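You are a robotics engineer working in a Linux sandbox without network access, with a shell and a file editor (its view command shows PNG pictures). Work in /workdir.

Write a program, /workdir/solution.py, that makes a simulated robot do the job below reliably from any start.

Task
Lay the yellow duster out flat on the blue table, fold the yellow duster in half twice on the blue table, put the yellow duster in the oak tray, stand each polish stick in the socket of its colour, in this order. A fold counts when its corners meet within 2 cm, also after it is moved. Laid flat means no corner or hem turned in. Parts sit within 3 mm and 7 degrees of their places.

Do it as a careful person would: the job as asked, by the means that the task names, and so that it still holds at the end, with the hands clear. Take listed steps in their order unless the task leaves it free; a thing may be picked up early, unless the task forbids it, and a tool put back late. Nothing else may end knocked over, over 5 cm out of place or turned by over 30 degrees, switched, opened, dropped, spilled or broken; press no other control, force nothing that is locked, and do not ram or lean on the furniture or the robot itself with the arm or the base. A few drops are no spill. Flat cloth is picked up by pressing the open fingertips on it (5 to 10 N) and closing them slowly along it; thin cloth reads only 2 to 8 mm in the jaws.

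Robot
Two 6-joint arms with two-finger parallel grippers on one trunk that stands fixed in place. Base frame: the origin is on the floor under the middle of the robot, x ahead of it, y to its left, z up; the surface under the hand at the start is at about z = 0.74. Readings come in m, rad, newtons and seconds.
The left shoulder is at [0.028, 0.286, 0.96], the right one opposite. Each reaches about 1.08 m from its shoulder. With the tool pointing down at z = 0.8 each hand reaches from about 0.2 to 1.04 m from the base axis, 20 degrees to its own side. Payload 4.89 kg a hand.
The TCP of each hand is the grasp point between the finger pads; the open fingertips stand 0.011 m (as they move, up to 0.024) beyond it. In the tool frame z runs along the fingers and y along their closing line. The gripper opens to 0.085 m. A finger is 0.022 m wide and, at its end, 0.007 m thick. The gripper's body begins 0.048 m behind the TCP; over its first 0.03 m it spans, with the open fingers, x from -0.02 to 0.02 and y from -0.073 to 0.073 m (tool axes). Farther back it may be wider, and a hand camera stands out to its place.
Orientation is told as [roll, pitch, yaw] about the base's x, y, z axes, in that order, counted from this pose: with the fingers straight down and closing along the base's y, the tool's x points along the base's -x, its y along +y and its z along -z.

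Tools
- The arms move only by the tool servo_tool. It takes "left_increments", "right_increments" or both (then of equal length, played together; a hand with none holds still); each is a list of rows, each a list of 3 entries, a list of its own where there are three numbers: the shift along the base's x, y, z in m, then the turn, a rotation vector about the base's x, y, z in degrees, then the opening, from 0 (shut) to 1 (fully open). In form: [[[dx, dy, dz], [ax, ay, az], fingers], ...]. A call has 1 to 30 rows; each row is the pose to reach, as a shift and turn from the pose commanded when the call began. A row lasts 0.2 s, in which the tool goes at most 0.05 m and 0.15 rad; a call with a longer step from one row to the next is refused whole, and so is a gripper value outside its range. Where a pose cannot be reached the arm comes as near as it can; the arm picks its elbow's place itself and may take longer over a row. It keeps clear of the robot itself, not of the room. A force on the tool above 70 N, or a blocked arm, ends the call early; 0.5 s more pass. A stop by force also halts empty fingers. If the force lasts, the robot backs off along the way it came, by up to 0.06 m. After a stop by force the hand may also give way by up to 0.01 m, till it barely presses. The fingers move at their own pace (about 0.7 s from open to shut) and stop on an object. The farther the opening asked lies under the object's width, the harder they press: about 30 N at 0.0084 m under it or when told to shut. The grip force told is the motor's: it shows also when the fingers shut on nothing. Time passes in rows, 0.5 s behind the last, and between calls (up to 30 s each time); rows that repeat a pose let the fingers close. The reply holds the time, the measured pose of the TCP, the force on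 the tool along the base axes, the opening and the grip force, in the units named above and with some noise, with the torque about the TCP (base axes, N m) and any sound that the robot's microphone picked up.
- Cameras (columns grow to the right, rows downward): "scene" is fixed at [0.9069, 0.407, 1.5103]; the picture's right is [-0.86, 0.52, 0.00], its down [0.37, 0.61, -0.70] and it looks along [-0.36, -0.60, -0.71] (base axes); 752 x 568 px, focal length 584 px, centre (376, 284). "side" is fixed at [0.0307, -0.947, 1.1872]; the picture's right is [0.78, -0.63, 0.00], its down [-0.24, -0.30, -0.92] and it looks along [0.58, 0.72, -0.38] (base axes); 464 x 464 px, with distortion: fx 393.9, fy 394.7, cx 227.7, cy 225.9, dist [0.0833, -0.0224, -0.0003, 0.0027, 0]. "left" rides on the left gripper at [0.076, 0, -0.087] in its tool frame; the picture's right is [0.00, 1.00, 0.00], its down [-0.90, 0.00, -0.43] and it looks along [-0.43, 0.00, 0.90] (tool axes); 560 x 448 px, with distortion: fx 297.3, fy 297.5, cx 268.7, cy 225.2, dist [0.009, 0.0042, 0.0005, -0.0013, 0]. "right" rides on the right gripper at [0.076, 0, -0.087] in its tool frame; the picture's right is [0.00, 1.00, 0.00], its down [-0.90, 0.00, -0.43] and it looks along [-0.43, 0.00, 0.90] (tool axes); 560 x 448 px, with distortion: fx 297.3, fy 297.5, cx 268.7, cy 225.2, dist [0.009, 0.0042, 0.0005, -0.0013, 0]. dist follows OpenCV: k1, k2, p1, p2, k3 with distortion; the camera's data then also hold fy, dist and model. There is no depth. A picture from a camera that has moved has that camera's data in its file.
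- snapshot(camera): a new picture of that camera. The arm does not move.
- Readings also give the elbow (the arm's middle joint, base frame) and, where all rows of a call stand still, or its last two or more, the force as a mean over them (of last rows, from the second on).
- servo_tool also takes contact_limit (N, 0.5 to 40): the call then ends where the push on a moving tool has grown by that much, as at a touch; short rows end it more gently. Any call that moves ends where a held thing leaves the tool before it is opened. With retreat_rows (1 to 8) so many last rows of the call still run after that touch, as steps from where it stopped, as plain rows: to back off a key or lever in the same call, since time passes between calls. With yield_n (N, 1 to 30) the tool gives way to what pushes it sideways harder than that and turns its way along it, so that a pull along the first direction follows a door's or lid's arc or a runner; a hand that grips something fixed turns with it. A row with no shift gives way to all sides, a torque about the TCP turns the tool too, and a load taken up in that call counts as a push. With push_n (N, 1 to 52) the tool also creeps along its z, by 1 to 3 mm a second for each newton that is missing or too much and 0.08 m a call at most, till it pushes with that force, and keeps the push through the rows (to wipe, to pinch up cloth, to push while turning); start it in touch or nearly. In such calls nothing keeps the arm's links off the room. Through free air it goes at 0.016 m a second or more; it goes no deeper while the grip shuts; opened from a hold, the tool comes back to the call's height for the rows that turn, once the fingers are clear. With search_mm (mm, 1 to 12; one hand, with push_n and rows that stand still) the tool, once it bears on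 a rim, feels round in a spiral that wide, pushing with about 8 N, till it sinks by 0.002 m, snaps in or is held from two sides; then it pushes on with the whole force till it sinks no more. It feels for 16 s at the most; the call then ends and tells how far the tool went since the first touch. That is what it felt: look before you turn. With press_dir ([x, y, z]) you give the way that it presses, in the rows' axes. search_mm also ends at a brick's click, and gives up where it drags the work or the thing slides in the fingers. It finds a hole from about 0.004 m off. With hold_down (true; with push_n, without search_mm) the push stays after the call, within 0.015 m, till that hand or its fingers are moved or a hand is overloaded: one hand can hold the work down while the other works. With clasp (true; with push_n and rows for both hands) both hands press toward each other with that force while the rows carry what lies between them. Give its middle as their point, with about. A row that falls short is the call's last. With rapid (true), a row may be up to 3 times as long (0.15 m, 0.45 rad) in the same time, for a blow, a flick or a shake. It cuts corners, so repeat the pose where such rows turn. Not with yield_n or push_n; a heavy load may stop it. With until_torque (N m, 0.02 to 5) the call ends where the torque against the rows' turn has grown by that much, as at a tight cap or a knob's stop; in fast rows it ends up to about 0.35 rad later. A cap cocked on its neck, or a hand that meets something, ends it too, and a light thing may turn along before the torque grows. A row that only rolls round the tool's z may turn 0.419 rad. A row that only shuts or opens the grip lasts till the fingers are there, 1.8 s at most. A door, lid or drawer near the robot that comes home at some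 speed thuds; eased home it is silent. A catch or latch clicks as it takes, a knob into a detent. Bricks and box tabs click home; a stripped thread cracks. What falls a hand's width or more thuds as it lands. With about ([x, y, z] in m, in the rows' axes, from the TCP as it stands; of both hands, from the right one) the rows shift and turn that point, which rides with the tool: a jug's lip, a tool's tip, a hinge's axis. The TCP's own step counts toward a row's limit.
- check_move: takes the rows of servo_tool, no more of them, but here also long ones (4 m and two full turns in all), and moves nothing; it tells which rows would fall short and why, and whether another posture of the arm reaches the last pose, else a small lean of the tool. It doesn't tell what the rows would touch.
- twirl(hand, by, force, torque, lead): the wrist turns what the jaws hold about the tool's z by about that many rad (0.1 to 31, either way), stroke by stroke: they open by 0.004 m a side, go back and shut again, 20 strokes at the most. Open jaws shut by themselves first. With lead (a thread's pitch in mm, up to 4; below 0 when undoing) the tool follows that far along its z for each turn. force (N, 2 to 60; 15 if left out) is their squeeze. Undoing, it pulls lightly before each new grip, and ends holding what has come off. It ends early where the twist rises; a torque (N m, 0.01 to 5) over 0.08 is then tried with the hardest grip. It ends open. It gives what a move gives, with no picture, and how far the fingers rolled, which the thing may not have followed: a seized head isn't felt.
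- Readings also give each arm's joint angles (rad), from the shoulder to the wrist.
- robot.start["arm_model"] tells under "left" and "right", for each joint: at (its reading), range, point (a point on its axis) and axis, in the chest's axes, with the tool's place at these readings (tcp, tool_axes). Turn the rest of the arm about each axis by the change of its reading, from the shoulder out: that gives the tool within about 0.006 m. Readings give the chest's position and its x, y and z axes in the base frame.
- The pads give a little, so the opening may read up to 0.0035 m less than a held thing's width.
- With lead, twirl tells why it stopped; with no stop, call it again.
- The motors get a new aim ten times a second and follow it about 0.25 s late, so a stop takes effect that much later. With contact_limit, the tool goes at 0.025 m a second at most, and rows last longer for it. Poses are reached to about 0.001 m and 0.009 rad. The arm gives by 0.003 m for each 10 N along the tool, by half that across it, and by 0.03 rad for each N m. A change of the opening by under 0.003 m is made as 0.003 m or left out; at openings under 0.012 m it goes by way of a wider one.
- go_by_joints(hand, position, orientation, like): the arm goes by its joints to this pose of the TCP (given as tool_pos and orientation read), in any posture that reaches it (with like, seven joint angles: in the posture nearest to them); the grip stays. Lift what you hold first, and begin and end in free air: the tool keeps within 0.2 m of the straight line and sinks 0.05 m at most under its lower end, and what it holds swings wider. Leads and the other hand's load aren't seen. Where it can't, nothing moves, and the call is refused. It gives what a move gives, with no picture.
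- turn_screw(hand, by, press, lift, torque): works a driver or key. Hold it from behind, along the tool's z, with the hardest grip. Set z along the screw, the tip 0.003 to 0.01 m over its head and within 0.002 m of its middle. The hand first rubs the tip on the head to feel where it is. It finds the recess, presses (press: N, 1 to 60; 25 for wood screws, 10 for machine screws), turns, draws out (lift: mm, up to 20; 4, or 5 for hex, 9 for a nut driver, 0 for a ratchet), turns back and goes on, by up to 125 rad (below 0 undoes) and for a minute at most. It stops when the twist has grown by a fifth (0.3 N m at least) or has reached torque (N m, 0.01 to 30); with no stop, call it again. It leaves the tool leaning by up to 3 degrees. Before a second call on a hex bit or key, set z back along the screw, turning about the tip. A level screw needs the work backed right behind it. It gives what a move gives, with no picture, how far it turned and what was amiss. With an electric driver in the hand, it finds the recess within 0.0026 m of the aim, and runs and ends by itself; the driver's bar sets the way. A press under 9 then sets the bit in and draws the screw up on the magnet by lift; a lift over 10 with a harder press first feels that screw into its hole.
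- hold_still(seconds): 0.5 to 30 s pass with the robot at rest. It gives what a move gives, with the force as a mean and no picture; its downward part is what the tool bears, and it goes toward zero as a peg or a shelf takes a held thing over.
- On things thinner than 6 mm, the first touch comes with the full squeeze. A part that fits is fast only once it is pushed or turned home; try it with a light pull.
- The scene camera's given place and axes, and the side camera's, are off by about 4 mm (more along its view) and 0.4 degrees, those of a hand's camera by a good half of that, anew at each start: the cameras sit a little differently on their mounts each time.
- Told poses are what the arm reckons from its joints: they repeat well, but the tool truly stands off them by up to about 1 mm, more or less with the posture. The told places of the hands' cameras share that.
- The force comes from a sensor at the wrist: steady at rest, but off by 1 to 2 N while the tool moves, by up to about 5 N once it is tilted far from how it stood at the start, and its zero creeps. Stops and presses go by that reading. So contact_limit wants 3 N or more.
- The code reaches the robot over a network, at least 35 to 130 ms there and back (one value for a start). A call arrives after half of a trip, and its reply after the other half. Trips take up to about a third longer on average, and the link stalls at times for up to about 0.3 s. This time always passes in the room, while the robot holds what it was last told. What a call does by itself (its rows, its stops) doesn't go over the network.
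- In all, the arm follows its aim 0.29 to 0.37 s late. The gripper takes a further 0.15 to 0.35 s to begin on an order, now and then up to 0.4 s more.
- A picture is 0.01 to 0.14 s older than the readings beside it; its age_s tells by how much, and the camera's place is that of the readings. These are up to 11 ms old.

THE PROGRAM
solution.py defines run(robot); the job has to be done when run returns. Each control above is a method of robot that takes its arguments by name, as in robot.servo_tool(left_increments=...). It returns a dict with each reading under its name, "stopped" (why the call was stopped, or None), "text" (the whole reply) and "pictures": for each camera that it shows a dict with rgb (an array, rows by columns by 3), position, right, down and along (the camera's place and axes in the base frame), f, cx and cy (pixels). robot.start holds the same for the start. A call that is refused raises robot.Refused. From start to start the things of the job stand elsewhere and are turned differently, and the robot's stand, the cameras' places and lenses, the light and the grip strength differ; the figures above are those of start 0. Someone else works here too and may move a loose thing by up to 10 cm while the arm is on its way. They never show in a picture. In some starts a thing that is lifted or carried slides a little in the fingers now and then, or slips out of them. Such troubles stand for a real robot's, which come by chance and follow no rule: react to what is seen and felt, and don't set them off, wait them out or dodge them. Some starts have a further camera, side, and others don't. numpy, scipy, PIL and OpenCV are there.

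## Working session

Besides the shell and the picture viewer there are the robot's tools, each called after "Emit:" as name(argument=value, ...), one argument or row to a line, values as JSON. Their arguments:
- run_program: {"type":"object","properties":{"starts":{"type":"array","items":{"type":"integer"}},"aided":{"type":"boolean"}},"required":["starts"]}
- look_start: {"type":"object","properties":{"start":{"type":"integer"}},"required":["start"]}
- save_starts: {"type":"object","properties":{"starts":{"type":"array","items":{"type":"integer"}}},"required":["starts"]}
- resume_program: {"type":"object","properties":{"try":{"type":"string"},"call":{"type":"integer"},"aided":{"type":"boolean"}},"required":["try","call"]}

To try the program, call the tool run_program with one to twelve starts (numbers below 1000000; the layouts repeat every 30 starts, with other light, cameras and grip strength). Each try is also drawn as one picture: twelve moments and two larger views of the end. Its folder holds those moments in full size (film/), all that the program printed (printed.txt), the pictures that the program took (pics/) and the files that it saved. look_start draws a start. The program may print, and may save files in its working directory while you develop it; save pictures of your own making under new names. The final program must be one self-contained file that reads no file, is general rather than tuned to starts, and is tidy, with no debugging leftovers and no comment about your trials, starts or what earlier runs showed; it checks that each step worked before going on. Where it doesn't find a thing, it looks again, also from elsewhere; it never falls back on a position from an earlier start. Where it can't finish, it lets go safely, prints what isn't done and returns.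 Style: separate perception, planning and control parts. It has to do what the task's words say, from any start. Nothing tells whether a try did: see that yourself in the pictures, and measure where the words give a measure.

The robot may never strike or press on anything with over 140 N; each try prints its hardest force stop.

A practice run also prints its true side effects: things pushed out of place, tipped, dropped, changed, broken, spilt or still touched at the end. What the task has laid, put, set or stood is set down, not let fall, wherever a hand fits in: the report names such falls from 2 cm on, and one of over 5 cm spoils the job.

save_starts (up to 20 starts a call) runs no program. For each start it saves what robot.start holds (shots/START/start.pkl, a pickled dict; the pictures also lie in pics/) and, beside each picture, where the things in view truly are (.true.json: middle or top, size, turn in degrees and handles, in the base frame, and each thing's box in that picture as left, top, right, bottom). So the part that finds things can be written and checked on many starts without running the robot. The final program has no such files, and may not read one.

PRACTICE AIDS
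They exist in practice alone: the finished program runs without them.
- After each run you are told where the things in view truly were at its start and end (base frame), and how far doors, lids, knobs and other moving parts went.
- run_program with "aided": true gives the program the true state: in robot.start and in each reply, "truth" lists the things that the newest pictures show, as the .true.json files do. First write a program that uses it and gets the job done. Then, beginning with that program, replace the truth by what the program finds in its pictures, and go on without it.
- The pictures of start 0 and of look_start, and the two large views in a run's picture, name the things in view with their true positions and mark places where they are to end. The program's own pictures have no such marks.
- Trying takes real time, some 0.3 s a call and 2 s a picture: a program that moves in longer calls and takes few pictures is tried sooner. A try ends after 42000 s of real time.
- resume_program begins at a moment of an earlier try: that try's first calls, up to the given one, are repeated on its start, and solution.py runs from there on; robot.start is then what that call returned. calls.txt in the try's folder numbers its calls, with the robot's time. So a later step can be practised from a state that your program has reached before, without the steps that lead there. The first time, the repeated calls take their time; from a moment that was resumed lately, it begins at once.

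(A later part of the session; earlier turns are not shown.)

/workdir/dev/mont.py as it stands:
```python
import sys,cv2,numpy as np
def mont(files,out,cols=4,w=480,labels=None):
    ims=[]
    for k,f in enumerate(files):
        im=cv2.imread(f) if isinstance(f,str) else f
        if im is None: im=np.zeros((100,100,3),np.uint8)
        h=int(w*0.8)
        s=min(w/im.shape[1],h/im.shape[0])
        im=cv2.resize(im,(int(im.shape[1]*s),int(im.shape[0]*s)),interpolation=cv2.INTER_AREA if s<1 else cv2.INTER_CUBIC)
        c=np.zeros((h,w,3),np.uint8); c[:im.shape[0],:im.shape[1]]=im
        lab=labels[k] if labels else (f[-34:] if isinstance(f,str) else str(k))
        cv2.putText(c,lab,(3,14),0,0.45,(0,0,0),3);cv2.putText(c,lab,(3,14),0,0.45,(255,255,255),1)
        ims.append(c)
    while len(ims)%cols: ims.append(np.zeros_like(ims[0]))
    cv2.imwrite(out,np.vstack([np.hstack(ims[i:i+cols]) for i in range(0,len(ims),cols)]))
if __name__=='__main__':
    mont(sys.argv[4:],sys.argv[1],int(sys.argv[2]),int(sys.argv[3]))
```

View /workdir/v/a.jpg

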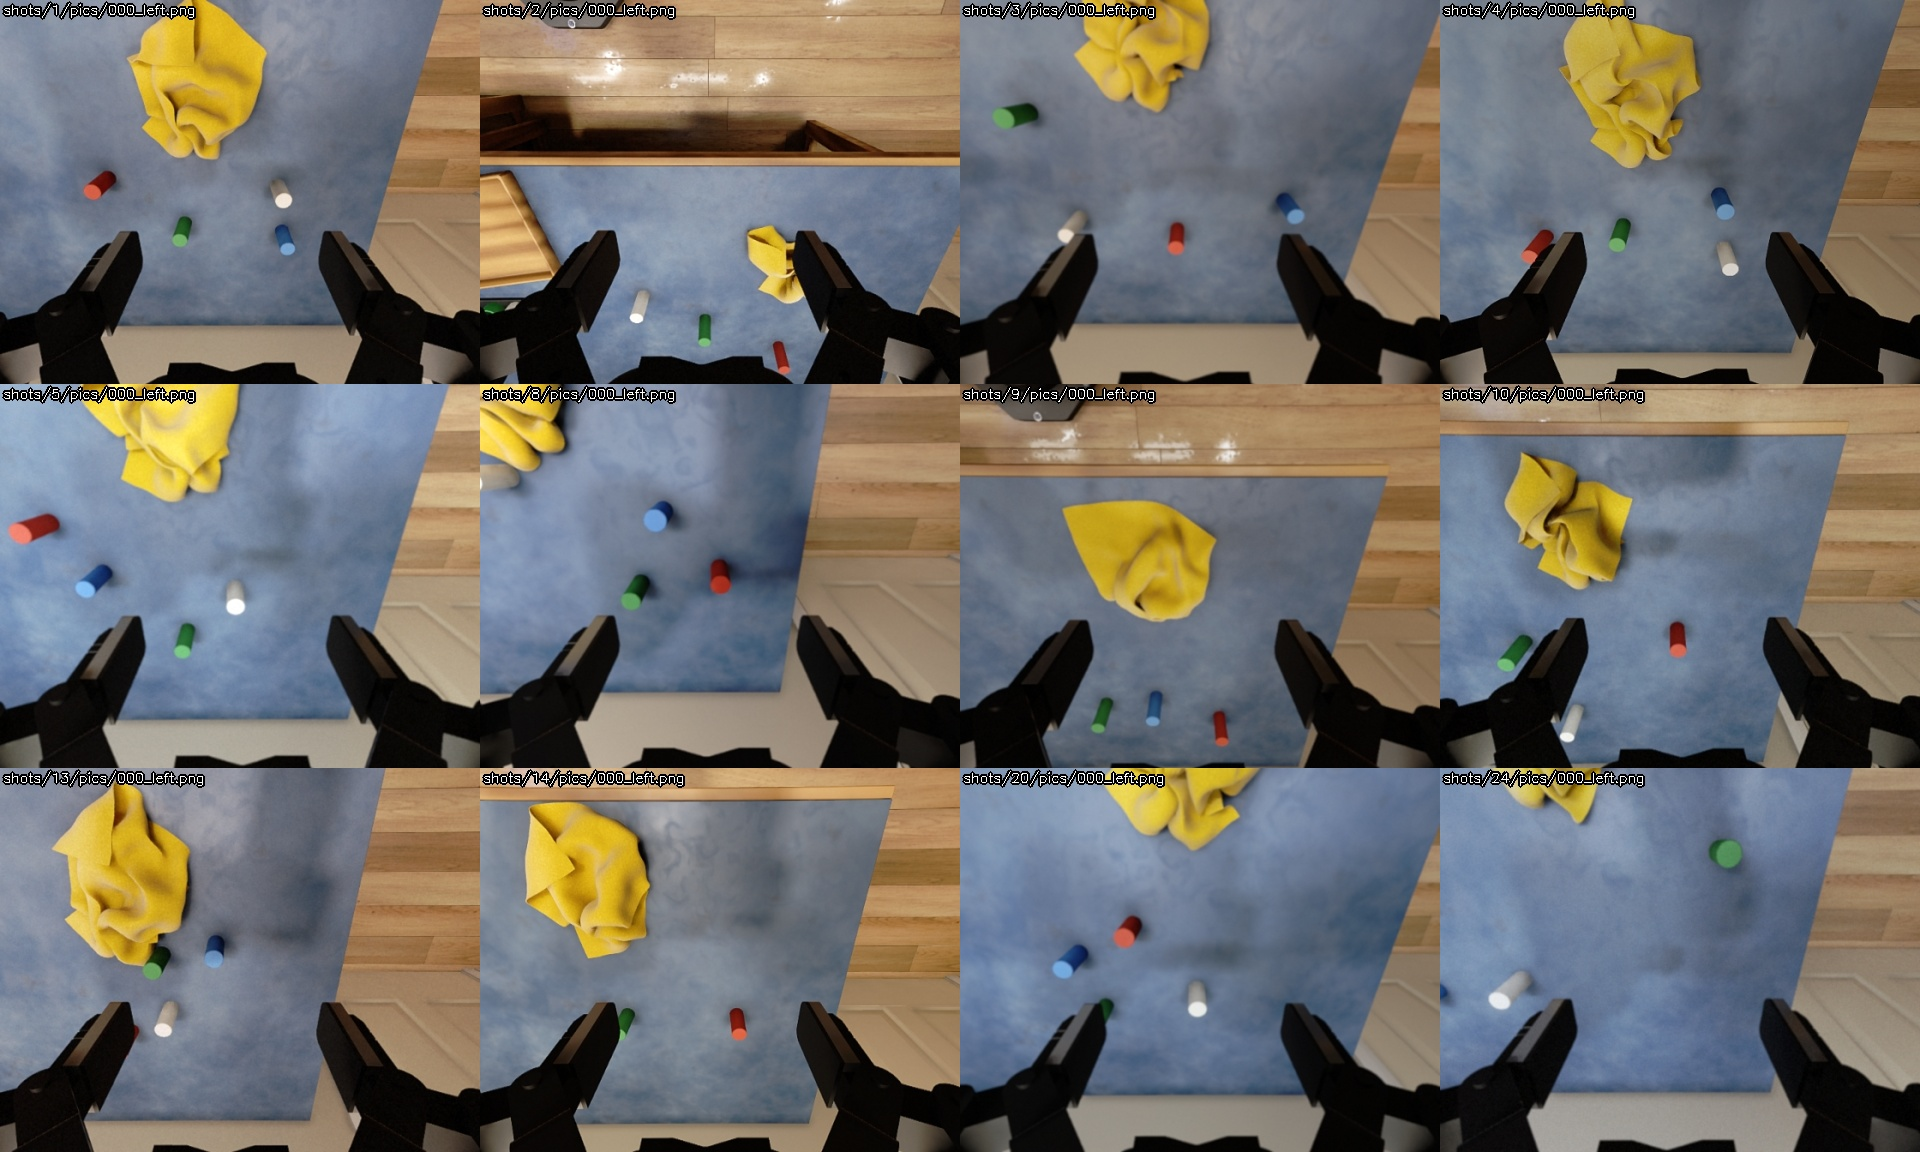

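```bash
cd /workdir; cat > solution.py <<'E'
import numpy as np, time, os, json
from scipy.spatial.transform import Rotation as Rot
R0=np.diag([-1.,1.,-1.])
def toolR(rpy): return Rot.from_euler('xyz',rpy).as_matrix()@R0
def run(robot):
    print(os.getcwd(), os.listdir('.'), os.path.exists('/workdir/dev'), os.cpu_count())
    print([m for m in dir(robot) if not m.startswith('_')])
    st={'r':robot.start}
    def cloth(r):
        tr=r.get('truth')
        if tr is None: return None
        th=tr['things'] if isinstance(tr,dict) else tr
        for t in th:
            if t['name']=='yellow duster': return t
    def move(h,p,R,g,speed=0.04,**kw):
        r=st['r'];p0=np.array(r[h+'_tool_pos']);Ra=toolR(r[h+'_orientation'])
        d=np.array(p)-p0; rv=Rot.from_matrix(R@Ra.T).as_rotvec()
        n=int(max(1,np.ceil(np.linalg.norm(d)/speed),np.ceil(np.linalg.norm(rv)/0.14)))
        rows=[[list(d*k/n),list(np.degrees(rv*k/n)),g] for k in range(1,n+1)]
        t=time.time(); r=robot.servo_tool(**{h+'_increments':rows},**kw); st['r']=r
        print('move',h,np.round(p,3),n,'rows',round(time.time()-t,2),'s t=',r['t'],r['stopped'],r[h+'_tool_pos'],r[h+'_ft_force'],r[h+'_grip_width'],list(r['pictures']),cloth(r))
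        return r
    def snap(c):
        t=time.time(); r=robot.snapshot(camera=c); print('snap',c,round(time.time()-t,2),list(r.keys()),cloth(r)); return r
    c=cloth(robot.start); print(c)
    k=np.array(c['own_corners'][1]); cen=np.array(c['centre'])
    r=move('left',[cen[0],cen[1],1.0],R0,0.5); print(r['text'])
    print(snap('left')['text'])
    u=(cen-k)[:2];u/=np.linalg.norm(u)
    q=k[:2]+0.02*u
    yaw=np.arctan2(u[1],u[0]); yaw=(yaw+np.pi/2)%np.pi-np.pi/2
    R=toolR([0,0,yaw])
    move('left',[q[0],q[1],0.85],R,0.4); snap('left')
    move('left',[q[0],q[1],0.775],R,0.4); snap('left')
    r=move('left',[q[0],q[1],0.745],R,0.4,speed=0.004,contact_limit=4); print(r['text']); snap('left')
    t=time.time()
    r=robot.servo_tool(left_increments=[[[0,0,0],[0,0,0],0.4]]*3+[[[0,0,0],[0,0,0],g] for g in np.linspace(0.4,0,8)]+[[[0,0,0],[0,0,0],0]]*3,push_n=7);st['r']=r
    print(time.time()-t,r['text']); snap('left')
    move('left',[q[0],q[1],0.85],R,0,speed=0.02); snap('left');snap('scene')
    move('left',[q[0],q[1],1.0],R,0,speed=0.02); snap('scene');snap('side')
    move('left',[q[0],q[1],1.22],R,0,speed=0.02); snap('scene');snap('side');snap('left')
    move('right',[q[0],q[1]-0.3,1.0],toolR([np.radians(60),0,0]),1); snap('right')
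    t=time.time();r=robot.hold_still(seconds=3);print(time.time()-t,r['text'])
    move('right',[0.5,-0.5,1.05],R0,1)
    move('left',[0.42,-0.28,1.15],R,0,speed=0.02)
    move('left',[0.5,-0.18,0.95],R,0,speed=0.02);snap('scene')
    move('left',[0.6,-0.03,0.775],R,0,speed=0.02);snap('scene')
    move('left',[0.6,-0.03,0.775],R,0.5,speed=0.02)
    move('left',[0.5,-0.1,1.05],R0,0.5);snap('scene');snap('left')
E
```

```text
(no output)
```

Emit:
run_program(
  starts=[0],
  aided=true,
)

```text
start 0: the program ran to its end; ended at 39 s after 33 calls; force stops 0; side effects: none; picture: runs/003_start0/film.png
truly, at the start (base frame, m): yellow duster middle [0.487, -0.053, 0.76], its own corners [[0.517, 0.044, 0.742], [0.574, -0.115, 0.741], [0.405, -0.068, 0.77], [0.454, 0.042, 0.741]], 35% lying open; blue table top [0.698, -0.255, 0.74], turned -90.0 degrees; duster tray top [0.517, -0.584, 0.745], turned -97.0 degrees; red polish stick middle [0.795, 0.106, 0.77], turned 141.0 degrees; white polish stick middle [0.885, -0.003, 0.77], turned 74.0 degrees; green polish stick middle [0.699, 0.087, 0.77], turned -125.0 degrees; blue polish stick middle [0.632, 0.179, 0.77], turned -30.0 degrees; polish stick stand middle [0.688, -0.545, 0.754], turned -90.0 degrees; oak tray middle [0.517, -0.584, 0.754], turned -97.0 degrees
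truly, at the end (base frame, m): yellow duster middle [0.488, -0.055, 0.759], its own corners [[0.522, 0.045, 0.743], [0.575, -0.121, 0.741], [0.397, -0.069, 0.749], [0.454, 0.042, 0.741]], 36% lying open; blue table top [0.698, -0.255, 0.74], turned -90.0 degrees; duster tray top [0.517, -0.584, 0.745], turned -97.0 degrees; red polish stick middle [0.795, 0.106, 0.77], turned 141.0 degrees; white polish stick middle [0.885, -0.003, 0.77], turned 74.0 degrees; green polish stick middle [0.699, 0.087, 0.77], turned -125.0 degrees; blue polish stick middle [0.632, 0.179, 0.77], turned -30.0 degrees; oak tray middle [0.517, -0.584, 0.754], turned -97.0 degrees; polish stick stand middle [0.688, -0.545, 0.754], turned -90.0 degrees
43], [0.572, -0.12, 0.741], [0.397, -0.069, 0.749], [0.454, 0.042, 0.741]], 'lies_open': 0.35}
move left [ 0.6   -0.03   0.775] 13 rows 5.24 s t= 35.2 None [0.6002, -0.0305, 0.775] [-0.1, 0.3, -0.6] 0.0 [] {'name': 'yellow duster', 'centre': [0.487, -0.053, 0.759], 'corners': [[0.359, -0.105, 0.744], [0.572, -0.12, 0.741], [0.578, 0.005, 0.741], [0.454, 0.042, 0.741]], 'top_z': 0.807, 'own_corners': [[0.518, 0.045, 0.743], [0.572, -0.12, 0.741], [0.397, -0.069, 0.749], [0.454, 0.042, 0.741]], 'lies_open': 0.35}
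snap scene 0.76 ['stopped', 'text', 'taken', 'truth', 'pictures'] {'name': 'yellow duster', 'centre': [0.487, -0.053, 0.759], 'corners': [[0.359, -0.105, 0.744], [0.572, -0.12, 0.741], [0.578, 0.005, 0.741], [0.454, 0.042, 0.741]], 'top_z': 0.807, 'own_corners': [[0.518, 0.045, 0.743], [0.572, -0.12, 0.741], [0.397, -0.069, 0.749], [0.454, 0.042, 0.741]], 'lies_open': 0.35}
move left [ 0.6   -0.03   0.775] 1 rows 4.98 s t= 36.8 None [0.5996, -0.0301, 0.775] [-0.3, -0.1, -0.4] 0.0424 [] {'name': 'yellow duster', 'centre': [0.487, -0.054, 0.759], 'corners': [[0.366, -0.052, 0.747], [0.359, -0.105, 0.744], [0.572, -0.12, 0.741], [0.567, 0.019, 0.743]], 'top_z': 0.807, 'own_corners': [[0.518, 0.044, 0.743], [0.572, -0.12, 0.741], [0.397, -0.069, 0.749], [0.454, 0.042, 0.741]], 'lies_open': 0.35}
move left [ 0.5  -0.1   1.05] 8 rows 6.28 s t= 39.0 None [0.5, -0.0996, 1.0503] [0.2, 0.1, -0.4] 0.0424 [] {'name': 'yellow duster', 'centre': [0.488, -0.055, 0.759], 'corners': [[0.366, -0.052, 0.747], [0.359, -0.105, 0.744], [0.575, -0.121, 0.741], [0.568, 0.016, 0.741]], 'top_z': 0.807, 'own_corners': [[0.522, 0.045, 0.743], [0.575, -0.121, 0.741], [0.397, -0.069, 0.749], [0.454, 0.042, 0.741]], 'lies_open': 0.36}
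snap scene 0.85 ['stopped', 'text', 'taken', 'truth', 'pictures'] {'name': 'yellow duster', 'centre': [0.488, -0.055, 0.759], 'corners': [[0.366, -0.052, 0.747], [0.359, -0.105, 0.744], [0.575, -0.121, 0.741], [0.568, 0.016, 0.741]], 'top_z': 0.807, 'own_corners': [[0.522, 0.045, 0.743], [0.575, -0.121, 0.741], [0.397, -0.069, 0.749], [0.454, 0.042, 0.741]], 'lies_open': 0.36}
snap left 0.56 ['stopped', 'text', 'taken', 'truth', 'pictures'] {'name': 'yellow duster', 'centre': [0.488, -0.055, 0.759], 'corners': [[0.366, -0.052, 0.747], [0.359, -0.105, 0.744], [0.575, -0.121, 0.741], [0.568, 0.016, 0.741]], 'top_z': 0.807, 'own_corners': [[0.522, 0.045, 0.743], [0.575, -0.121, 0.741], [0.397, -0.069, 0.749], [0.454, 0.042, 0.741]], 'lies_open': 0.36}
```

```bash
cd /workdir; ls runs/003_start0 runs/003_start0/pics | head -60; sed "s/{'name': 'yellow.*own_corners'/OC/" runs/003_start0/printed.txt | cut -c1-260 | head -120; head -12 runs/003_start0/calls.txt | cut -c1-200
```

```text
runs/003_start0:
calls.txt
film
film.png
pics
printed.txt
solution.py

runs/003_start0/pics:
000_left.json
000_left.png
000_right.json
000_right.png
000_scene.json
000_scene.png
000_side.json
000_side.png
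002_left.json
002_left.png
004_left.json
004_left.png
006_left.json
006_left.png
009_left.json
009_left.png
011_left.json
011_left.png
014_left.json
014_left.png
015_scene.json
015_scene.png
017_scene.json
017_scene.png
018_side.json
018_side.png
020_scene.json
020_scene.png
021_side.json
021_side.png
022_left.json
022_left.png
024_right.json
024_right.png
031_scene.json
031_scene.png
033_scene.json
033_scene.png
036_scene.json
036_scene.png
037_left.json
037_left.png
/workdir/runs/003_start0 ['.link', 'solution.py', 'printed.txt', 'pics'] True 2
['Refused', 'start']
OC: [[0.517, 0.044, 0.742], [0.574, -0.115, 0.741], [0.405, -0.068, 0.77], [0.454, 0.042, 0.741]], 'lies_open': 0.35}
move left [ 0.487 -0.053  1.   ] 6 rows 2.05 s t= 1.9 None [0.4868, -0.0538, 1.0003] [-0.1, 0.7, -0.6] 0.0424 [] OC: [[0.517, 0.044, 0.742], [0.574, -0.115, 0.741], [0.405, -0.068, 0.77], [0.454, 0.042, 0.741]], 'lies_open': 0.35}
t: 1.9
left_tool_pos: [0.4868, -0.0538, 1.0003]
left_orientation: [0.002, -0.002, 0.0]
left_ft_force: [-0.1, 0.7, -0.6]
left_ft_torque: [-0.09, -0.02, 0.0]
left_grip_width: 0.0424
left_finger_force: 0.1
left_joint angles: [0.627, 0.358, 0.0, 1.513, 1.873, 1.573, 0.627]
left_elbow: [0.1769, 0.327, 1.3581]
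right_tool_pos: [0.6167, -0.3649, 1.0363]
right_orientation: [-0.003, -0.002, 0.002]
right_ft_force: [-0.1, 0.2, 0.0]
right_ft_torque: [-0.03, -0.02, 0.0]
right_grip_width: 0.0851
right_finger_force: 0.0
right_joint angles: [-0.141, 0.154, 0.0, 1.681, 1.836, 1.574, -0.143]
right_elbow: [0.125, -0.422, 1.38]
left joints allow a turn about the tool's z of: [3.665, -2.443]
chest position: [-0.0001, 0.0002, 0.9601]
chest axes: [[1.0, -0.0001, 0.0], [0.0001, 1.0, 0.0], [0.0, 0.0, 1.0]]
snap left 0.64 ['stopped', 'text', 'taken', 'truth', 'pictures'] OC: [[0.517, 0.044, 0.742], [0.574, -0.115, 0.741], [0.405, -0.068, 0.77], [0.454, 0.042, 0.741]], 'lies_open': 0.35}
taken
move left [ 0.558 -0.103  0.85 ] 5 rows 2.09 s t= 3.6 None [0.5583, -0.103, 0.8493] [-0.8, 0.6, -0.3] 0.0344 [] OC: [[0.517, 0.044, 0.742], [0.574, -0.115, 0.741], [0.405, -0.068, 0.77], [0.454, 0.042, 0.741]], 'lies_open': 0.35}
snap left 0.58 ['stopped', 'text', 'taken', 'truth', 'pictures'] OC: [[0.517, 0.044, 0.742], [0.574, -0.115, 0.741], [0.405, -0.068, 0.77], [0.454, 0.042, 0.741]], 'lies_open': 0.35}
move left [ 0.558 -0.103  0.775] 2 rows 1.28 s t= 4.7 None [0.5576, -0.1031, 0.7754] [-0.2, 0.0, -0.9] 0.0344 [] OC: [[0.517, 0.044, 0.742], [0.574, -0.115, 0.741], [0.405, -0.068, 0.77], [0.454, 0.042, 0.741]], 'lies_open': 0.35}
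snap left 0.67 ['stopped', 'text', 'taken', 'truth', 'pictures'] OC: [[0.517, 0.044, 0.742], [0.574, -0.115, 0.741], [0.405, -0.068, 0.77], [0.454, 0.042, 0.741]], 'lies_open': 0.35}
move left [ 0.558 -0.103  0.745] 8 rows 4.34 s t= 6.4 stopped in row 5 (left hand): the force on the tool changed by as much as was asked; the commanded pose now lies on the row's line, as far along as the tool got [0.5578, -0.1032, 0.765] [0.1, 0.2, 1.4] 0.03
t: 6.4
left_tool_pos: [0.5578, -0.1032, 0.765]
left_orientation: [0.005, -0.002, -0.62]
left_ft_force: [0.1, 0.2, 1.4]
left_ft_torque: [-0.03, 0.01, 0.0]
left_grip_width: 0.0344
left_finger_force: 0.2
left_joint angles: [0.627, 0.803, 0.0, 1.452, 2.258, 1.576, 0.007]
left_elbow: [0.304, 0.2351, 1.2551]
right_tool_pos: [0.6168, -0.3649, 1.0363]
right_orientation: [-0.003, -0.002, 0.002]
right_ft_force: [-0.4, 0.1, -0.1]
right_ft_torque: [-0.03, -0.07, 0.0]
right_grip_width: 0.0851
right_finger_force: 0.1
right_joint angles: [-0.141, 0.154, 0.0, 1.681, 1.836, 1.574, -0.143]
right_elbow: [0.125, -0.422, 1.38]
left joints allow a turn about the tool's z of: [2.967, -2.967]
chest position: [-0.0, 0.0002, 0.9601]
chest axes: [[1.0, 0.0, 0.0], [0.0, 1.0, 0.0], [0.0, 0.0, 1.0]]
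stopped in row 5 (left hand): the force on the tool changed by as much as was asked; the commanded pose now lies on the row's line, as far along as the tool got
snap left 1.01 ['stopped', 'text', 'taken', 'truth', 'pictures'] OC: [[0.517, 0.044, 0.742], [0.574, -0.115, 0.741], [0.405, -0.068, 0.77], [0.454, 0.042, 0.741]], 'lies_open': 0.35}
20.425740242004395 t: 10.3
left_tool_pos: [0.5583, -0.1031, 0.7655]
left_orientation: [0.004, -0.004, -0.616]
left_ft_force: [-1.3, 2.1, 8.0]
left_mean force: [0.05, 1.28, 6.77]
left_ft_torque: [-0.01, 0.03, -0.01]
left_grip_width: 0.0
left_finger_force: 23.9
left_joint angles: [0.625, 0.803, 0.0, 1.454, 2.26, 1.574, 0.009]
left_elbow: [0.3041, 0.2361, 1.2551]
right_tool_pos: [0.6166, -0.3649, 1.0364]
right_orientation: [-0.003, -0.002, 0.002]
right_ft_force: [-0.4, 0.4, 0.0]
right_mean force: [-0.36, 0.22, -0.09]
right_ft_torque: [-0.07, -0.07, 0.01]
right_grip_width: 0.0851
right_finger_force: 0.1
right_joint angles: [-0.141, 0.154, 0.0, 1.681, 1.836, 1.574, -0.143]
right_elbow: [0.125, -0.422, 1.38]
left joints allow a turn about the tool's z of: [2.967, -2.967]
chest position: [-0.0002, 0.0003, 0.9601]
chest axes: [[1.0, 0.0, 0.0002], [0.0, 1.0, -0.0001], [-0.0002, 0.0001, 1.0]]
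snap left 0.93 ['stopped', 'text', 'taken', 'truth', 'pictures'] OC: [[0.518, 0.044, 0.743], [0.567, -0.123, 0.741], [0.397, -0.069, 0.749], [0.454, 0.042, 0.741]], 'lies_open': 0.35}
move left [ 0.558 -0.103  0.85 ] 5 rows 4.41 s t= 11.4 stopped in row 3 (left hand): the held thing left the tool; the commanded pose is now the measured one [0.5569, -0.1034, 0.8057] [-0.2, 0.2, -0.8] 0.0 [] OC: [[0.518, 0.045, 0.743], [0.572, -0.12, 0.741], 
snap left 0.77 ['stopped', 'text', 'taken', 'truth', 'pictures'] OC: [[0.518, 0.045, 0.743], [0.572, -0.12, 0.741], [0.397, -0.069, 0.749], [0.454, 0.042, 0.741]], 'lies_open': 0.35}
snap scene 0.74 ['stopped', 'text', 'taken', 'truth', 'pictures'] OC: [[0.518, 0.045, 0.743], [0.572, -0.12, 0.741], [0.397, -0.069, 0.749], [0.454, 0.042, 0.741]], 'lies_open': 0.35}
move left [ 0.558 -0.103  1.   ] 10 rows 3.4 s t= 14.2 None [0.5569, -0.1034, 0.9994] [-0.3, 0.7, -0.9] 0.0 [] OC: [[0.518, 0.045, 0.743], [0.572, -0.12, 0.741], [0.397, -0.069, 0.749], [0.454, 0.042, 0.741]], 'lies_open': 0.35}
snap scene 0.66 ['stopped', 'text', 'taken', 'truth', 'pictures'] OC: [[0.518, 0.045, 0.743], [0.572, -0.12, 0.741], [0.397, -0.069, 0.749], [0.454, 0.042, 0.741]], 'lies_open': 0.35}
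snap side 0.83 ['stopped', 'text', 'taken', 'truth', 'pictures'] OC: [[0.518, 0.045, 0.743], [0.572, -0.12, 0.741], [0.397, -0.069, 0.749], [0.454, 0.042, 0.741]], 'lies_open': 0.35}
move left [ 0.558 -0.103  1.22 ] 12 rows 4.75 s t= 17.4 None [0.5585, -0.1032, 1.2207] [-0.1, 0.5, -0.9] 0.0 [] OC: [[0.518, 0.045, 0.743], [0.572, -0.12, 0.741], [0.397, -0.069, 0.749], [0.454, 0.042, 0.741]], 'lies_open': 0.35}
snap scene 0.71 ['stopped', 'text', 'taken', 'truth', 'pictures'] OC: [[0.518, 0.045, 0.743], [0.572, -0.12, 0.741], [0.397, -0.069, 0.749], [0.454, 0.042, 0.741]], 'lies_open': 0.35}
snap side 0.47 ['stopped', 'text', 'taken', 'truth', 'pictures'] OC: [[0.518, 0.045, 0.743], [0.572, -0.12, 0.741], [0.397, -0.069, 0.749], [0.454, 0.042, 0.741]], 'lies_open': 0.35}
snap left 0.53 ['stopped', 'text', 'taken', 'truth', 'pictures'] OC: [[0.518, 0.045, 0.743], [0.572, -0.12, 0.741], [0.397, -0.069, 0.749], [0.454, 0.042, 0.741]], 'lies_open': 0.35}
move right [ 0.558 -0.403  1.   ] 8 rows 2.51 s t= 19.9 None [0.5576, -0.4027, 1.0006] [0.4, 0.4, 1.2] 0.0851 [] OC: [[0.518, 0.045, 0.743], [0.572, -0.12, 0.741], [0.397, -0.069, 0.749], [0.454, 0.042, 0.741]], 'lies_open': 0.35}
snap right 0.78 ['stopped', 'text', 'taken', 'truth', 'pictures'] OC: [[0.518, 0.045, 0.743], [0.572, -0.12, 0.741], [0.397, -0.069, 0.749], [0.454, 0.042, 0.741]], 'lies_open': 0.35}
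3.9172284603118896 t: 23.5
left_tool_pos: [0.5584, -0.1031, 1.2204]
left_orientation: [0.001, 0.002, -0.625]
left_ft_force: [-0.3, -0.3, -0.5]
left_mean force: [-0.52, -0.24, -0.41]
left_ft_torque: [0.02, -0.04, 0.01]
left_grip_width: 0.0
left_finger_force: 23.8
left_joint angles: [0.623, 0.637, 0.0, 0.51, 1.147, 1.573, -0.002]
left_elbow: [0.261, 0.2668, 1.3019]
right_tool_pos: [0.5579, -0.4034, 0.9999]
right_orientation: [1.042, 0.002, 0.0]
right_ft_force: [0.3, 0.4, 0.7]
right_mean force: [0.41, 0.39, 0.7]
right_ft_torque: [-0.14, -0.02, 0.04]
right_grip_width: 0.0851
right_finger_force: 0.1
right_joint angles: [-0.621, 0.234, 0.0, 1.817, 1.265, 0.794, -0.956]
right_elbow: [0.1439, -0.4719, 1.373]
chest position: [-0.0, 0.0002, 0.9601]
chest axes: [[1.0, 0.0, 0.0], [0.0, 1.0, 0.0], [0.0, 0.0, 1.0]]
move right [ 0.5  -0.5   1.05] 8 rows 3.42 s t= 25.8 None [0.5007, -0.5009, 1.0493] [-0.5, 0.2, 0.4] 0.0851 [] OC: [[0.518, 0.045, 0.743], [0.572, -0.12, 0.741], [0.397, -0.069, 0.749], [0.454, 0.042, 0.741]], 'lies_open': 0.35}
move left [ 0.42 -0.28  1.15] 12 rows 4.08 s t= 28.8 None [0.4197, -0.2798, 1.1497] [-0.1, 0.4, -0.4] 0.0 [] OC: [[0.518, 0.045, 0.743], [0.572, -0.12, 0.741], [0.397, -0.069, 0.749], [0.454, 0.042, 0.741]], 'lies_open': 0.35}
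move left [ 0.5  -0.18  0.95] 12 rows 4.3 s t= 31.9 None [0.5004, -0.1798, 0.9505] [0.0, -0.1, -0.4] 0.0 [] OC: [[0.518, 0.045, 0.743], [0.572, -0.12, 0.741], [0.397, -0.069, 0.749], [0.454, 0.042, 0.741]], 'lies_open': 0.35}
snap scene 0.8 ['stopped', 'text', 'taken', 'truth', 'pictures'] OC: [[0.518, 0.045, 0.743], [0.572, -0.12, 0.741], [0.397, -0.069, 0.749], [0.454, 0.042, 0.741]], 'lies_open': 0.35}
move left [ 0.6   -0.03   0.775] 13 rows 5.24 s t= 35.2 None [0.6002, -0.0305, 0.775] [-0.1, 0.3, -0.6] 0.0 [] OC: [[0.518, 0.045, 0.743], [0.572, -0.12, 0.741], [0.397, -0.069, 0.749], [0.454, 0.042, 0.741]], 'lies_open': 0.35}
snap scene 0.76 ['stopped', 'text', 'taken', 'truth', 'pictures'] OC: [[0.518, 0.045, 0.743], [0.572, -0.12, 0.741], [0.397, -0.069, 0.749], [0.454, 0.042, 0.741]], 'lies_open': 0.35}
move left [ 0.6   -0.03   0.775] 1 rows 4.98 s t= 36.8 None [0.5996, -0.0301, 0.775] [-0.3, -0.1, -0.4] 0.0424 [] OC: [[0.518, 0.044, 0.743], [0.572, -0.12, 0.741], [0.397, -0.069, 0.749], [0.454, 0.042, 0.741]], 'lies_open': 0.35}
move left [ 0.5  -0.1   1.05] 8 rows 6.28 s t= 39.0 None [0.5, -0.0996, 1.0503] [0.2, 0.1, -0.4] 0.0424 [] OC: [[0.522, 0.045, 0.743], [0.575, -0.121, 0.741], [0.397, -0.069, 0.749], [0.454, 0.042, 0.741]], 'lies_open': 0.36}
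snap scene 0.85 ['stopped', 'text', 'taken', 'truth', 'pictures'] OC: [[0.522, 0.045, 0.743], [0.575, -0.121, 0.741], [0.397, -0.069, 0.749], [0.454, 0.042, 0.741]], 'lies_open': 0.36}
snap left 0.56 ['stopped', 'text', 'taken', 'truth', 'pictures'] OC: [[0.522, 0.045, 0.743], [0.575, -0.121, 0.741], [0.397, -0.069, 0.749], [0.454, 0.042, 0.741]], 'lies_open': 0.36}
1 1.9 s servo_tool
2 1.9 s snapshot
3 3.6 s servo_tool
4 3.7 s snapshot
5 4.7 s servo_tool
6 4.8 s snapshot
7 6.4 s servo_tool
8 6.4 s snapshot
9 10.3 s servo_tool
10 10.4 s snapshot
11 11.4 s servo_tool
12 11.5 s snapshot
```

View /workdir/runs/003_start0/film.png

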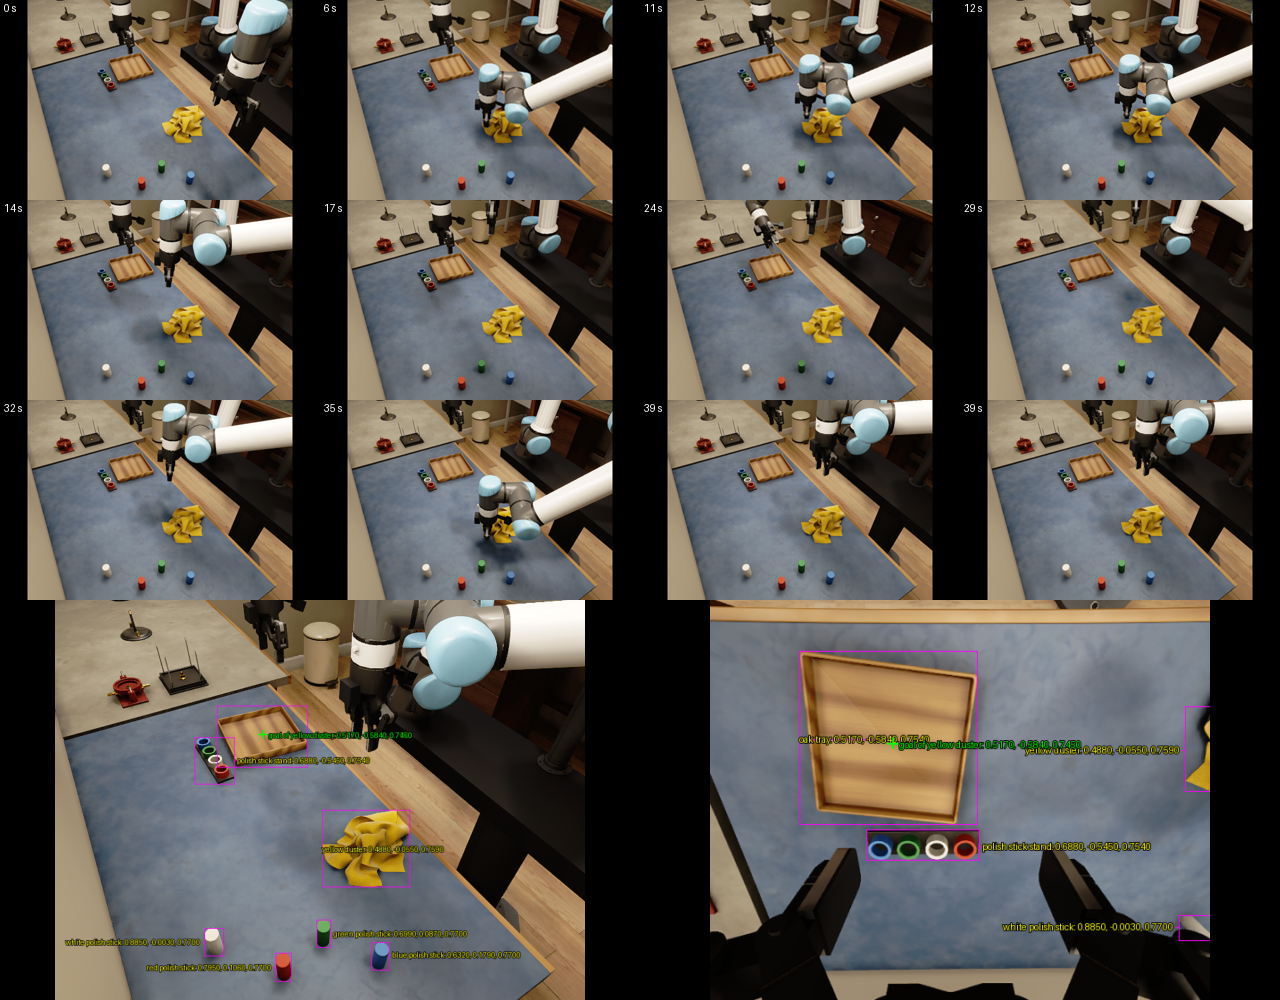

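```bash
cd /workdir; P=runs/003_start0/pics; python3 dev/mont.py v/a.jpg 3 560 $P/002_left.png $P/004_left.png $P/006_left.png $P/009_left.png $P/011_left.png $P/014_left.png
```

```text
(no output)
```

View /workdir/v/a.jpg

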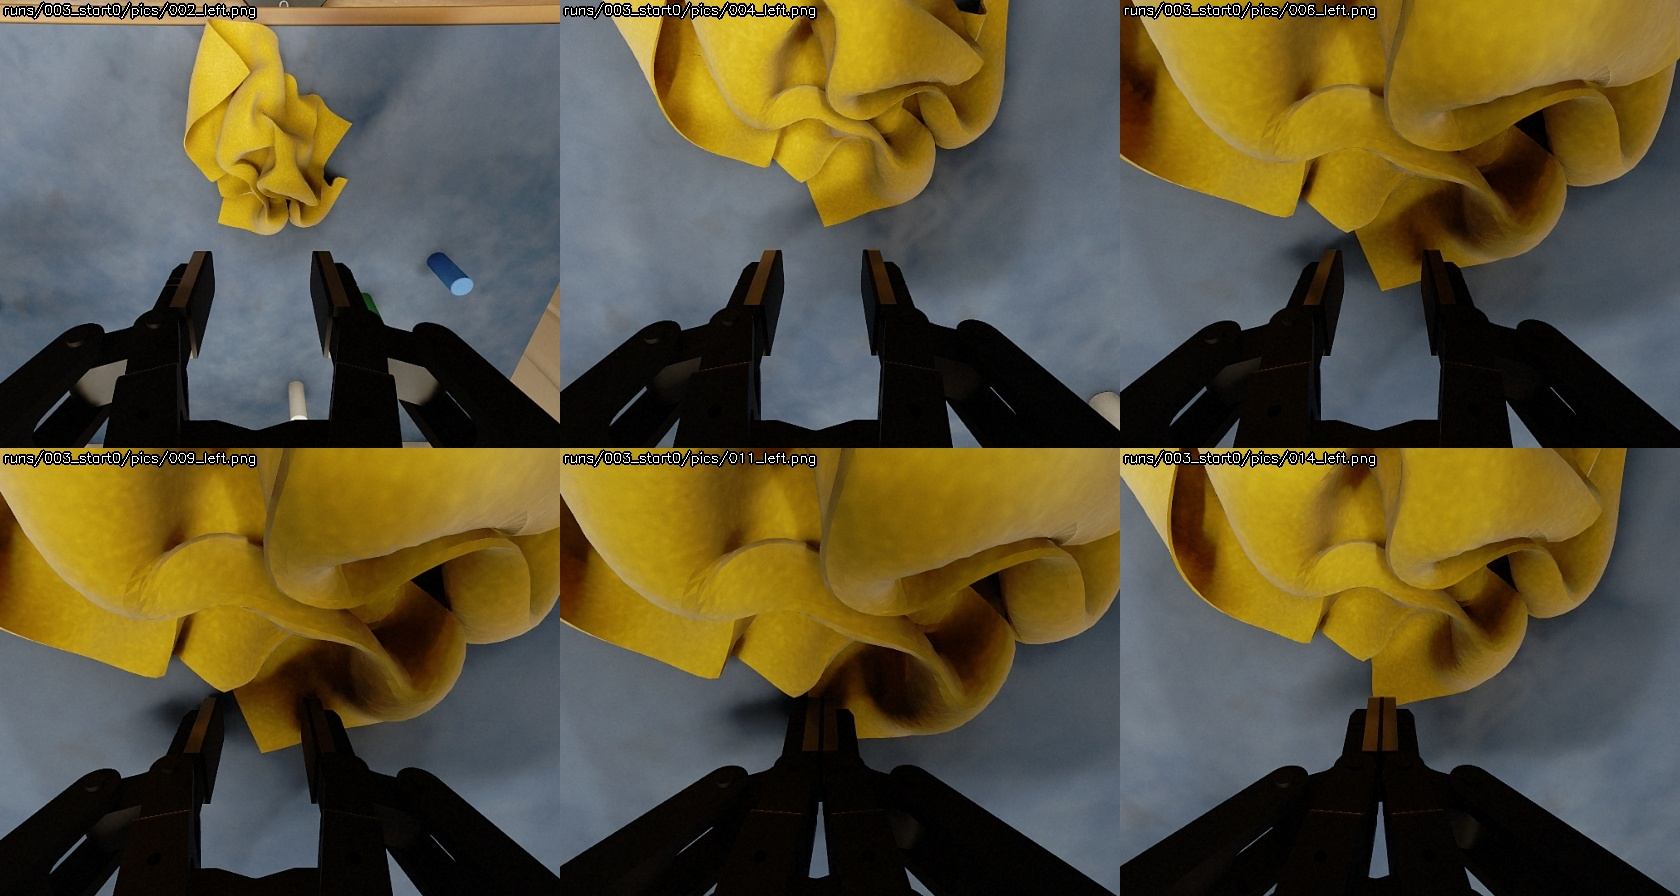

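```bash
cd /workdir; cat > dev/lib0.py <<'E'
import numpy as np, cv2, time, os, json, pickle
from scipy.spatial.transform import Rotation as Rot
R0=np.diag([-1.,1.,-1.]); TZ=0.74
def toolR(rpy): return Rot.from_euler('xyz',rpy).as_matrix()@R0
def yawR(yaw,pitch=0,roll=0): return toolR([roll,pitch,yaw])
def rot(axis,a):
    axis=np.array(axis,float); return Rot.from_rotvec(axis/np.linalg.norm(axis)*a).as_matrix()
def unit(v): v=np.array(v,float); return v/np.linalg.norm(v)
def tip(w): return 0.011+np.sqrt(0.05715**2-(w/2-0.0055)**2)-0.0436
def wrap(a,p=2*np.pi): return (a+p/2)%p-p/2
def P(xy,z): return np.array([xy[0],xy[1],z])
def startno(): return int(os.getcwd().split('start')[-1].split('_')[0])
class Cam:
    def __init__(s,p):
        s.rgb=p['rgb']; s.o=np.array(p['position'],float)
        M=np.array([p['right'],p['down'],p['along']],float); u,_,vt=np.linalg.svd(M); s.M=u@vt
        s.K=np.array([[p['f'],0,p['cx']],[0,p.get('fy',p['f']),p['cy']],[0,0,1.]]); s.d=np.array(p.get('dist',np.zeros(5)),float)
    def project(s,X):
        c=(np.asarray(X,float)-s.o)@s.M.T; z=np.maximum(c[...,2],1e-3); x=c[...,0]/z;y=c[...,1]/z
        k1,k2,p1,p2,k3=s.d; r=np.minimum(x*x+y*y,2.5); g=1+r*(k1+r*(k2+r*k3))
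        return np.stack([s.K[0,0]*(x*g+2*p1*x*y+p2*(r+2*x*x))+s.K[0,2], s.K[1,1]*(y*g+p1*(r+2*y*y)+2*p2*x*y)+s.K[1,2]],-1)
    def rays(s,uv):
        n=cv2.undistortPoints(np.asarray(uv,float).reshape(-1,1,2),s.K,s.d).reshape(-1,2)
        return np.c_[n,np.ones(len(n))]@s.M
    def plane(s,uv,z):
        r=s.rays(uv); return s.o+r*((z-s.o[2])/r[:,2])[:,None]
    def ortho(s,c,half,res=0.001,z=TZ,img=None):
        n=int(round(2*half/res)); g=(np.arange(n)+.5)*res-half
        X,Y=np.meshgrid(c[0]+g,c[1]+g,indexing='ij')
        uv=s.project(np.stack([X,Y,np.full_like(X,z)],-1)).astype(np.float32)
        return cv2.remap(s.rgb if img is None else img,uv[...,0],uv[...,1],cv2.INTER_LINEAR)
def loadcam(f):
    d=json.load(open(f[:-4]+'.json')); d['rgb']=cv2.imread(f)[...,::-1].copy(); return Cam(d)
def yellow(rgb):
    f=cv2.GaussianBlur(rgb.astype(np.float32),(0,0),0.7)+2; r,g,b=f[...,0],f[...,1],f[...,2]
    return ((b<0.5*g)&(g>0.6*r)&(r>0.85*g)&(r>35))|((b<0.2*r)&(g>0.3*r)&(r>g)&(r>35))
class Bot:
    def __init__(s,robot):
        s.robot=robot; s.r=dict(robot.start); s.truth=robot.start.get('truth'); s.t0=time.time()
        s.g={h:float(np.clip(s.r[h+'_grip_width']/0.085,0,1)) for h in('left','right')}
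        for h in s.g:
            if s.r[h+'_finger_force']>5: s.g[h]=0.
        s.nsnap=0
    def pos(s,h): return np.array(s.r[h+'_tool_pos'])
    def R(s,h): return toolR(s.r[h+'_orientation'])
    def F(s,h): return np.array(s.r.get(h+'_mean force',s.r[h+'_ft_force']))
    def w(s,h): return s.r[h+'_grip_width']
    def thing(s,name):
        tr=s.truth
        for t in (tr['things'] if isinstance(tr,dict) else tr or []):
            if t['name']==name: return t
    def cloth(s): return s.thing('yellow duster')
    def oc(s): return np.array(s.cloth()['own_corners'])
    def say(s,*a): print('[%5.1f|%4d]'%(s.r['t'],time.time()-s.t0),*a,flush=True)
    def show(s,tag=''):
        c=s.cloth(); s.say(tag,c and (c['own_corners'],c['lies_open'],c['top_z']))
    def take(s,r):
        s.r=r; s.truth=r.get('truth',s.truth)
        if r['stopped']: s.say('STOP',r['stopped'][:110])
        return r
    def snap(s,c,tag=None):
        r=s.robot.snapshot(camera=c); s.truth=r.get('truth',s.truth); cam=Cam(r['pictures'][c])
        if tag:
            s.nsnap+=1; d={k:(v.tolist() if isinstance(v,np.ndarray) else v) for k,v in r['pictures'][c].items() if k!='rgb'}; d['cloth']=s.cloth()
            n='s%02d_%s_%s'%(s.nsnap,tag,c); cv2.imwrite(n+'.png',cam.rgb[...,::-1]); json.dump(d,open(n+'.json','w'))
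        return cam
    def play(s,paths,**kw):
        n=max(len(p) for p in paths.values())
        paths={h:list(p)+[p[-1]]*(n-len(p)) for h,p in paths.items()}
        for i in range(0,n,30):
            a={}
            for h,p in paths.items():
                p0,Ra=s.pos(h),s.R(h)
                a[h+'_increments']=[[(np.array(q)-p0).tolist(),np.degrees(Rot.from_matrix(R@Ra.T).as_rotvec()).tolist(),float(g)] for q,R,g in p[i:i+30]]
                s.g[h]=p[min(i+29,n-1)][2]
            r=s.take(s.robot.servo_tool(**a,**kw))
            if r['stopped']: break
        return r
    def go(s,ways,speed=0.2,**kw):
        """ways: hand -> list of (p,R[,g]) waypoints (equal counts)"""
        cur={h:(s.pos(h),s.R(h),s.g[h]) for h in ways}; paths={h:[] for h in ways}
        for k in range(len(next(iter(ways.values())))):
            seg={};n=1
            for h,w in ways.items():
                p,R=w[k][0],w[k][1]; g=w[k][2] if len(w[k])>2 else cur[h][2]
                p=np.array(p,float); R=cur[h][1] if R is None else R
                rv=Rot.from_matrix(R@cur[h][1].T).as_rotvec(); seg[h]=(p,R,g,rv)
                n=max(n,int(np.ceil(np.linalg.norm(p-cur[h][0])/min(0.046,speed*0.2))),int(np.ceil(np.linalg.norm(rv)/0.135)))
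            for h,(p,R,g,rv) in seg.items():
                paths[h]+=[(cur[h][0]+(p-cur[h][0])*j/n,Rot.from_rotvec(rv*j/n).as_matrix()@cur[h][1],g) for j in range(1,n+1)]
                cur[h]=(p,R,g)
        return s.play(paths,**kw)
    def mv(s,h,p,R=None,g=None,speed=0.23,**kw):
        return s.go({h:[(p,R,s.g[h] if g is None else g)]},speed,**kw)
    def grip(s,gs):
        return s.play({h:[(s.pos(h),s.R(h),g)] for h,g in gs.items()})
    def pinch(s,hands,push=7,rows=6,lead=2):
        paths={h:[(s.pos(h),s.R(h),g) for g in [s.g[h]]*lead+list(np.linspace(s.g[h],0,rows+1)[1:])+[0,0]] for h in hands}
        r=s.play(paths,push_n=push)
        s.say('pinch',[(h,s.w(h),s.r[h+'_finger_force'],s.pos(h).tolist(),s.F(h).tolist()) for h in hands]); return r
    def look(s,h,c,height=0.5,tag=None,yaw=0):
        R=yawR(yaw,np.radians(11)); cam=P(c,TZ+height)
        s.mv(h,cam-R@np.array([0.076,0,-0.087]),R,1.0)
        return s.snap(h,tag)
def corner_dir(cam,xy,rad=0.03):
    m=cam.ortho(xy,0.05,img=yellow(cam.rgb).astype(np.uint8)*255)>127
    g=(np.arange(100)+.5)*.001-.05; X,Y=np.meshgrid(g,g,indexing='ij'); k=m&(np.hypot(X,Y)<rad)
    return unit([X[k].mean(),Y[k].mean()])
E
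cat > dev/e1.py <<'E'
from lib0 import *
def run(robot):
    b=Bot(robot); n=startno(); mode={0:'along',30:'across',60:'along',90:'across'}[n]; big=n>=60
    c=np.array(b.cloth()['centre'])
    b.mv('right',[0.5,-0.55,1.05],R0)
    cam=b.look('left',c,0.35,'top')
    k=b.oc()[3][:2]; u=corner_dir(cam,k); b.say(k,u)
    w=0.034 if big else 0.024
    if mode=='along': q=k+u*(0.012+w/2); a=np.arctan2(u[1],u[0])-np.pi/2
    else: q=k+u*(0.012+w/2); a=np.arctan2(u[1],u[0])
    R=yawR(wrap(a,np.pi))
    b.go({'left':[(P(q,0.85),R,w/0.085),(P(q,TZ+tip(w)+0.003),R)]}); b.snap('left','down')
    b.pinch(['left']); b.snap('left','pinched')
    b.mv('left',P(q,0.83),speed=0.08); b.snap('left','lift'); b.show('lift')
    b.go({'left':[(P(q,1.0),None),(P([0.55,-0.05],1.22),R0)]},0.15); b.show('hang');b.say(b.w('left'),b.F('left'))
    b.mv('right',[0.55,-0.40,0.98],yawR(np.pi/2,np.radians(-50)),1); b.snap('right','hang'); b.snap('scene','hang'); b.show('hang')
    print(robot.check_move(right_increments=[[[0,0.3,0.2],[0,0,0],1],[[0.6,0,0],[0,0,0],1]]))
    b.mv('right',[0.5,-0.6,1.05],R0)
    b.go({'left':[([0.55,-0.38,1.2],R0),([0.55,-0.38,1.13],R0),([0.55,-0.05,0.80],R0),([0.55,0.02,0.775],R0)]},0.15);b.show('laid');b.snap('scene','laid')
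    b.grip({'left':0.5}); b.mv('left',[0.55,0.02,0.9]); b.look('left',[0.55,-0.17],0.5,'end'); b.show('end')
E
cat > solution.py <<'E'
import sys; sys.path.insert(0,'/workdir/dev')
from e1 import run
E
```

```text
(no output)
```

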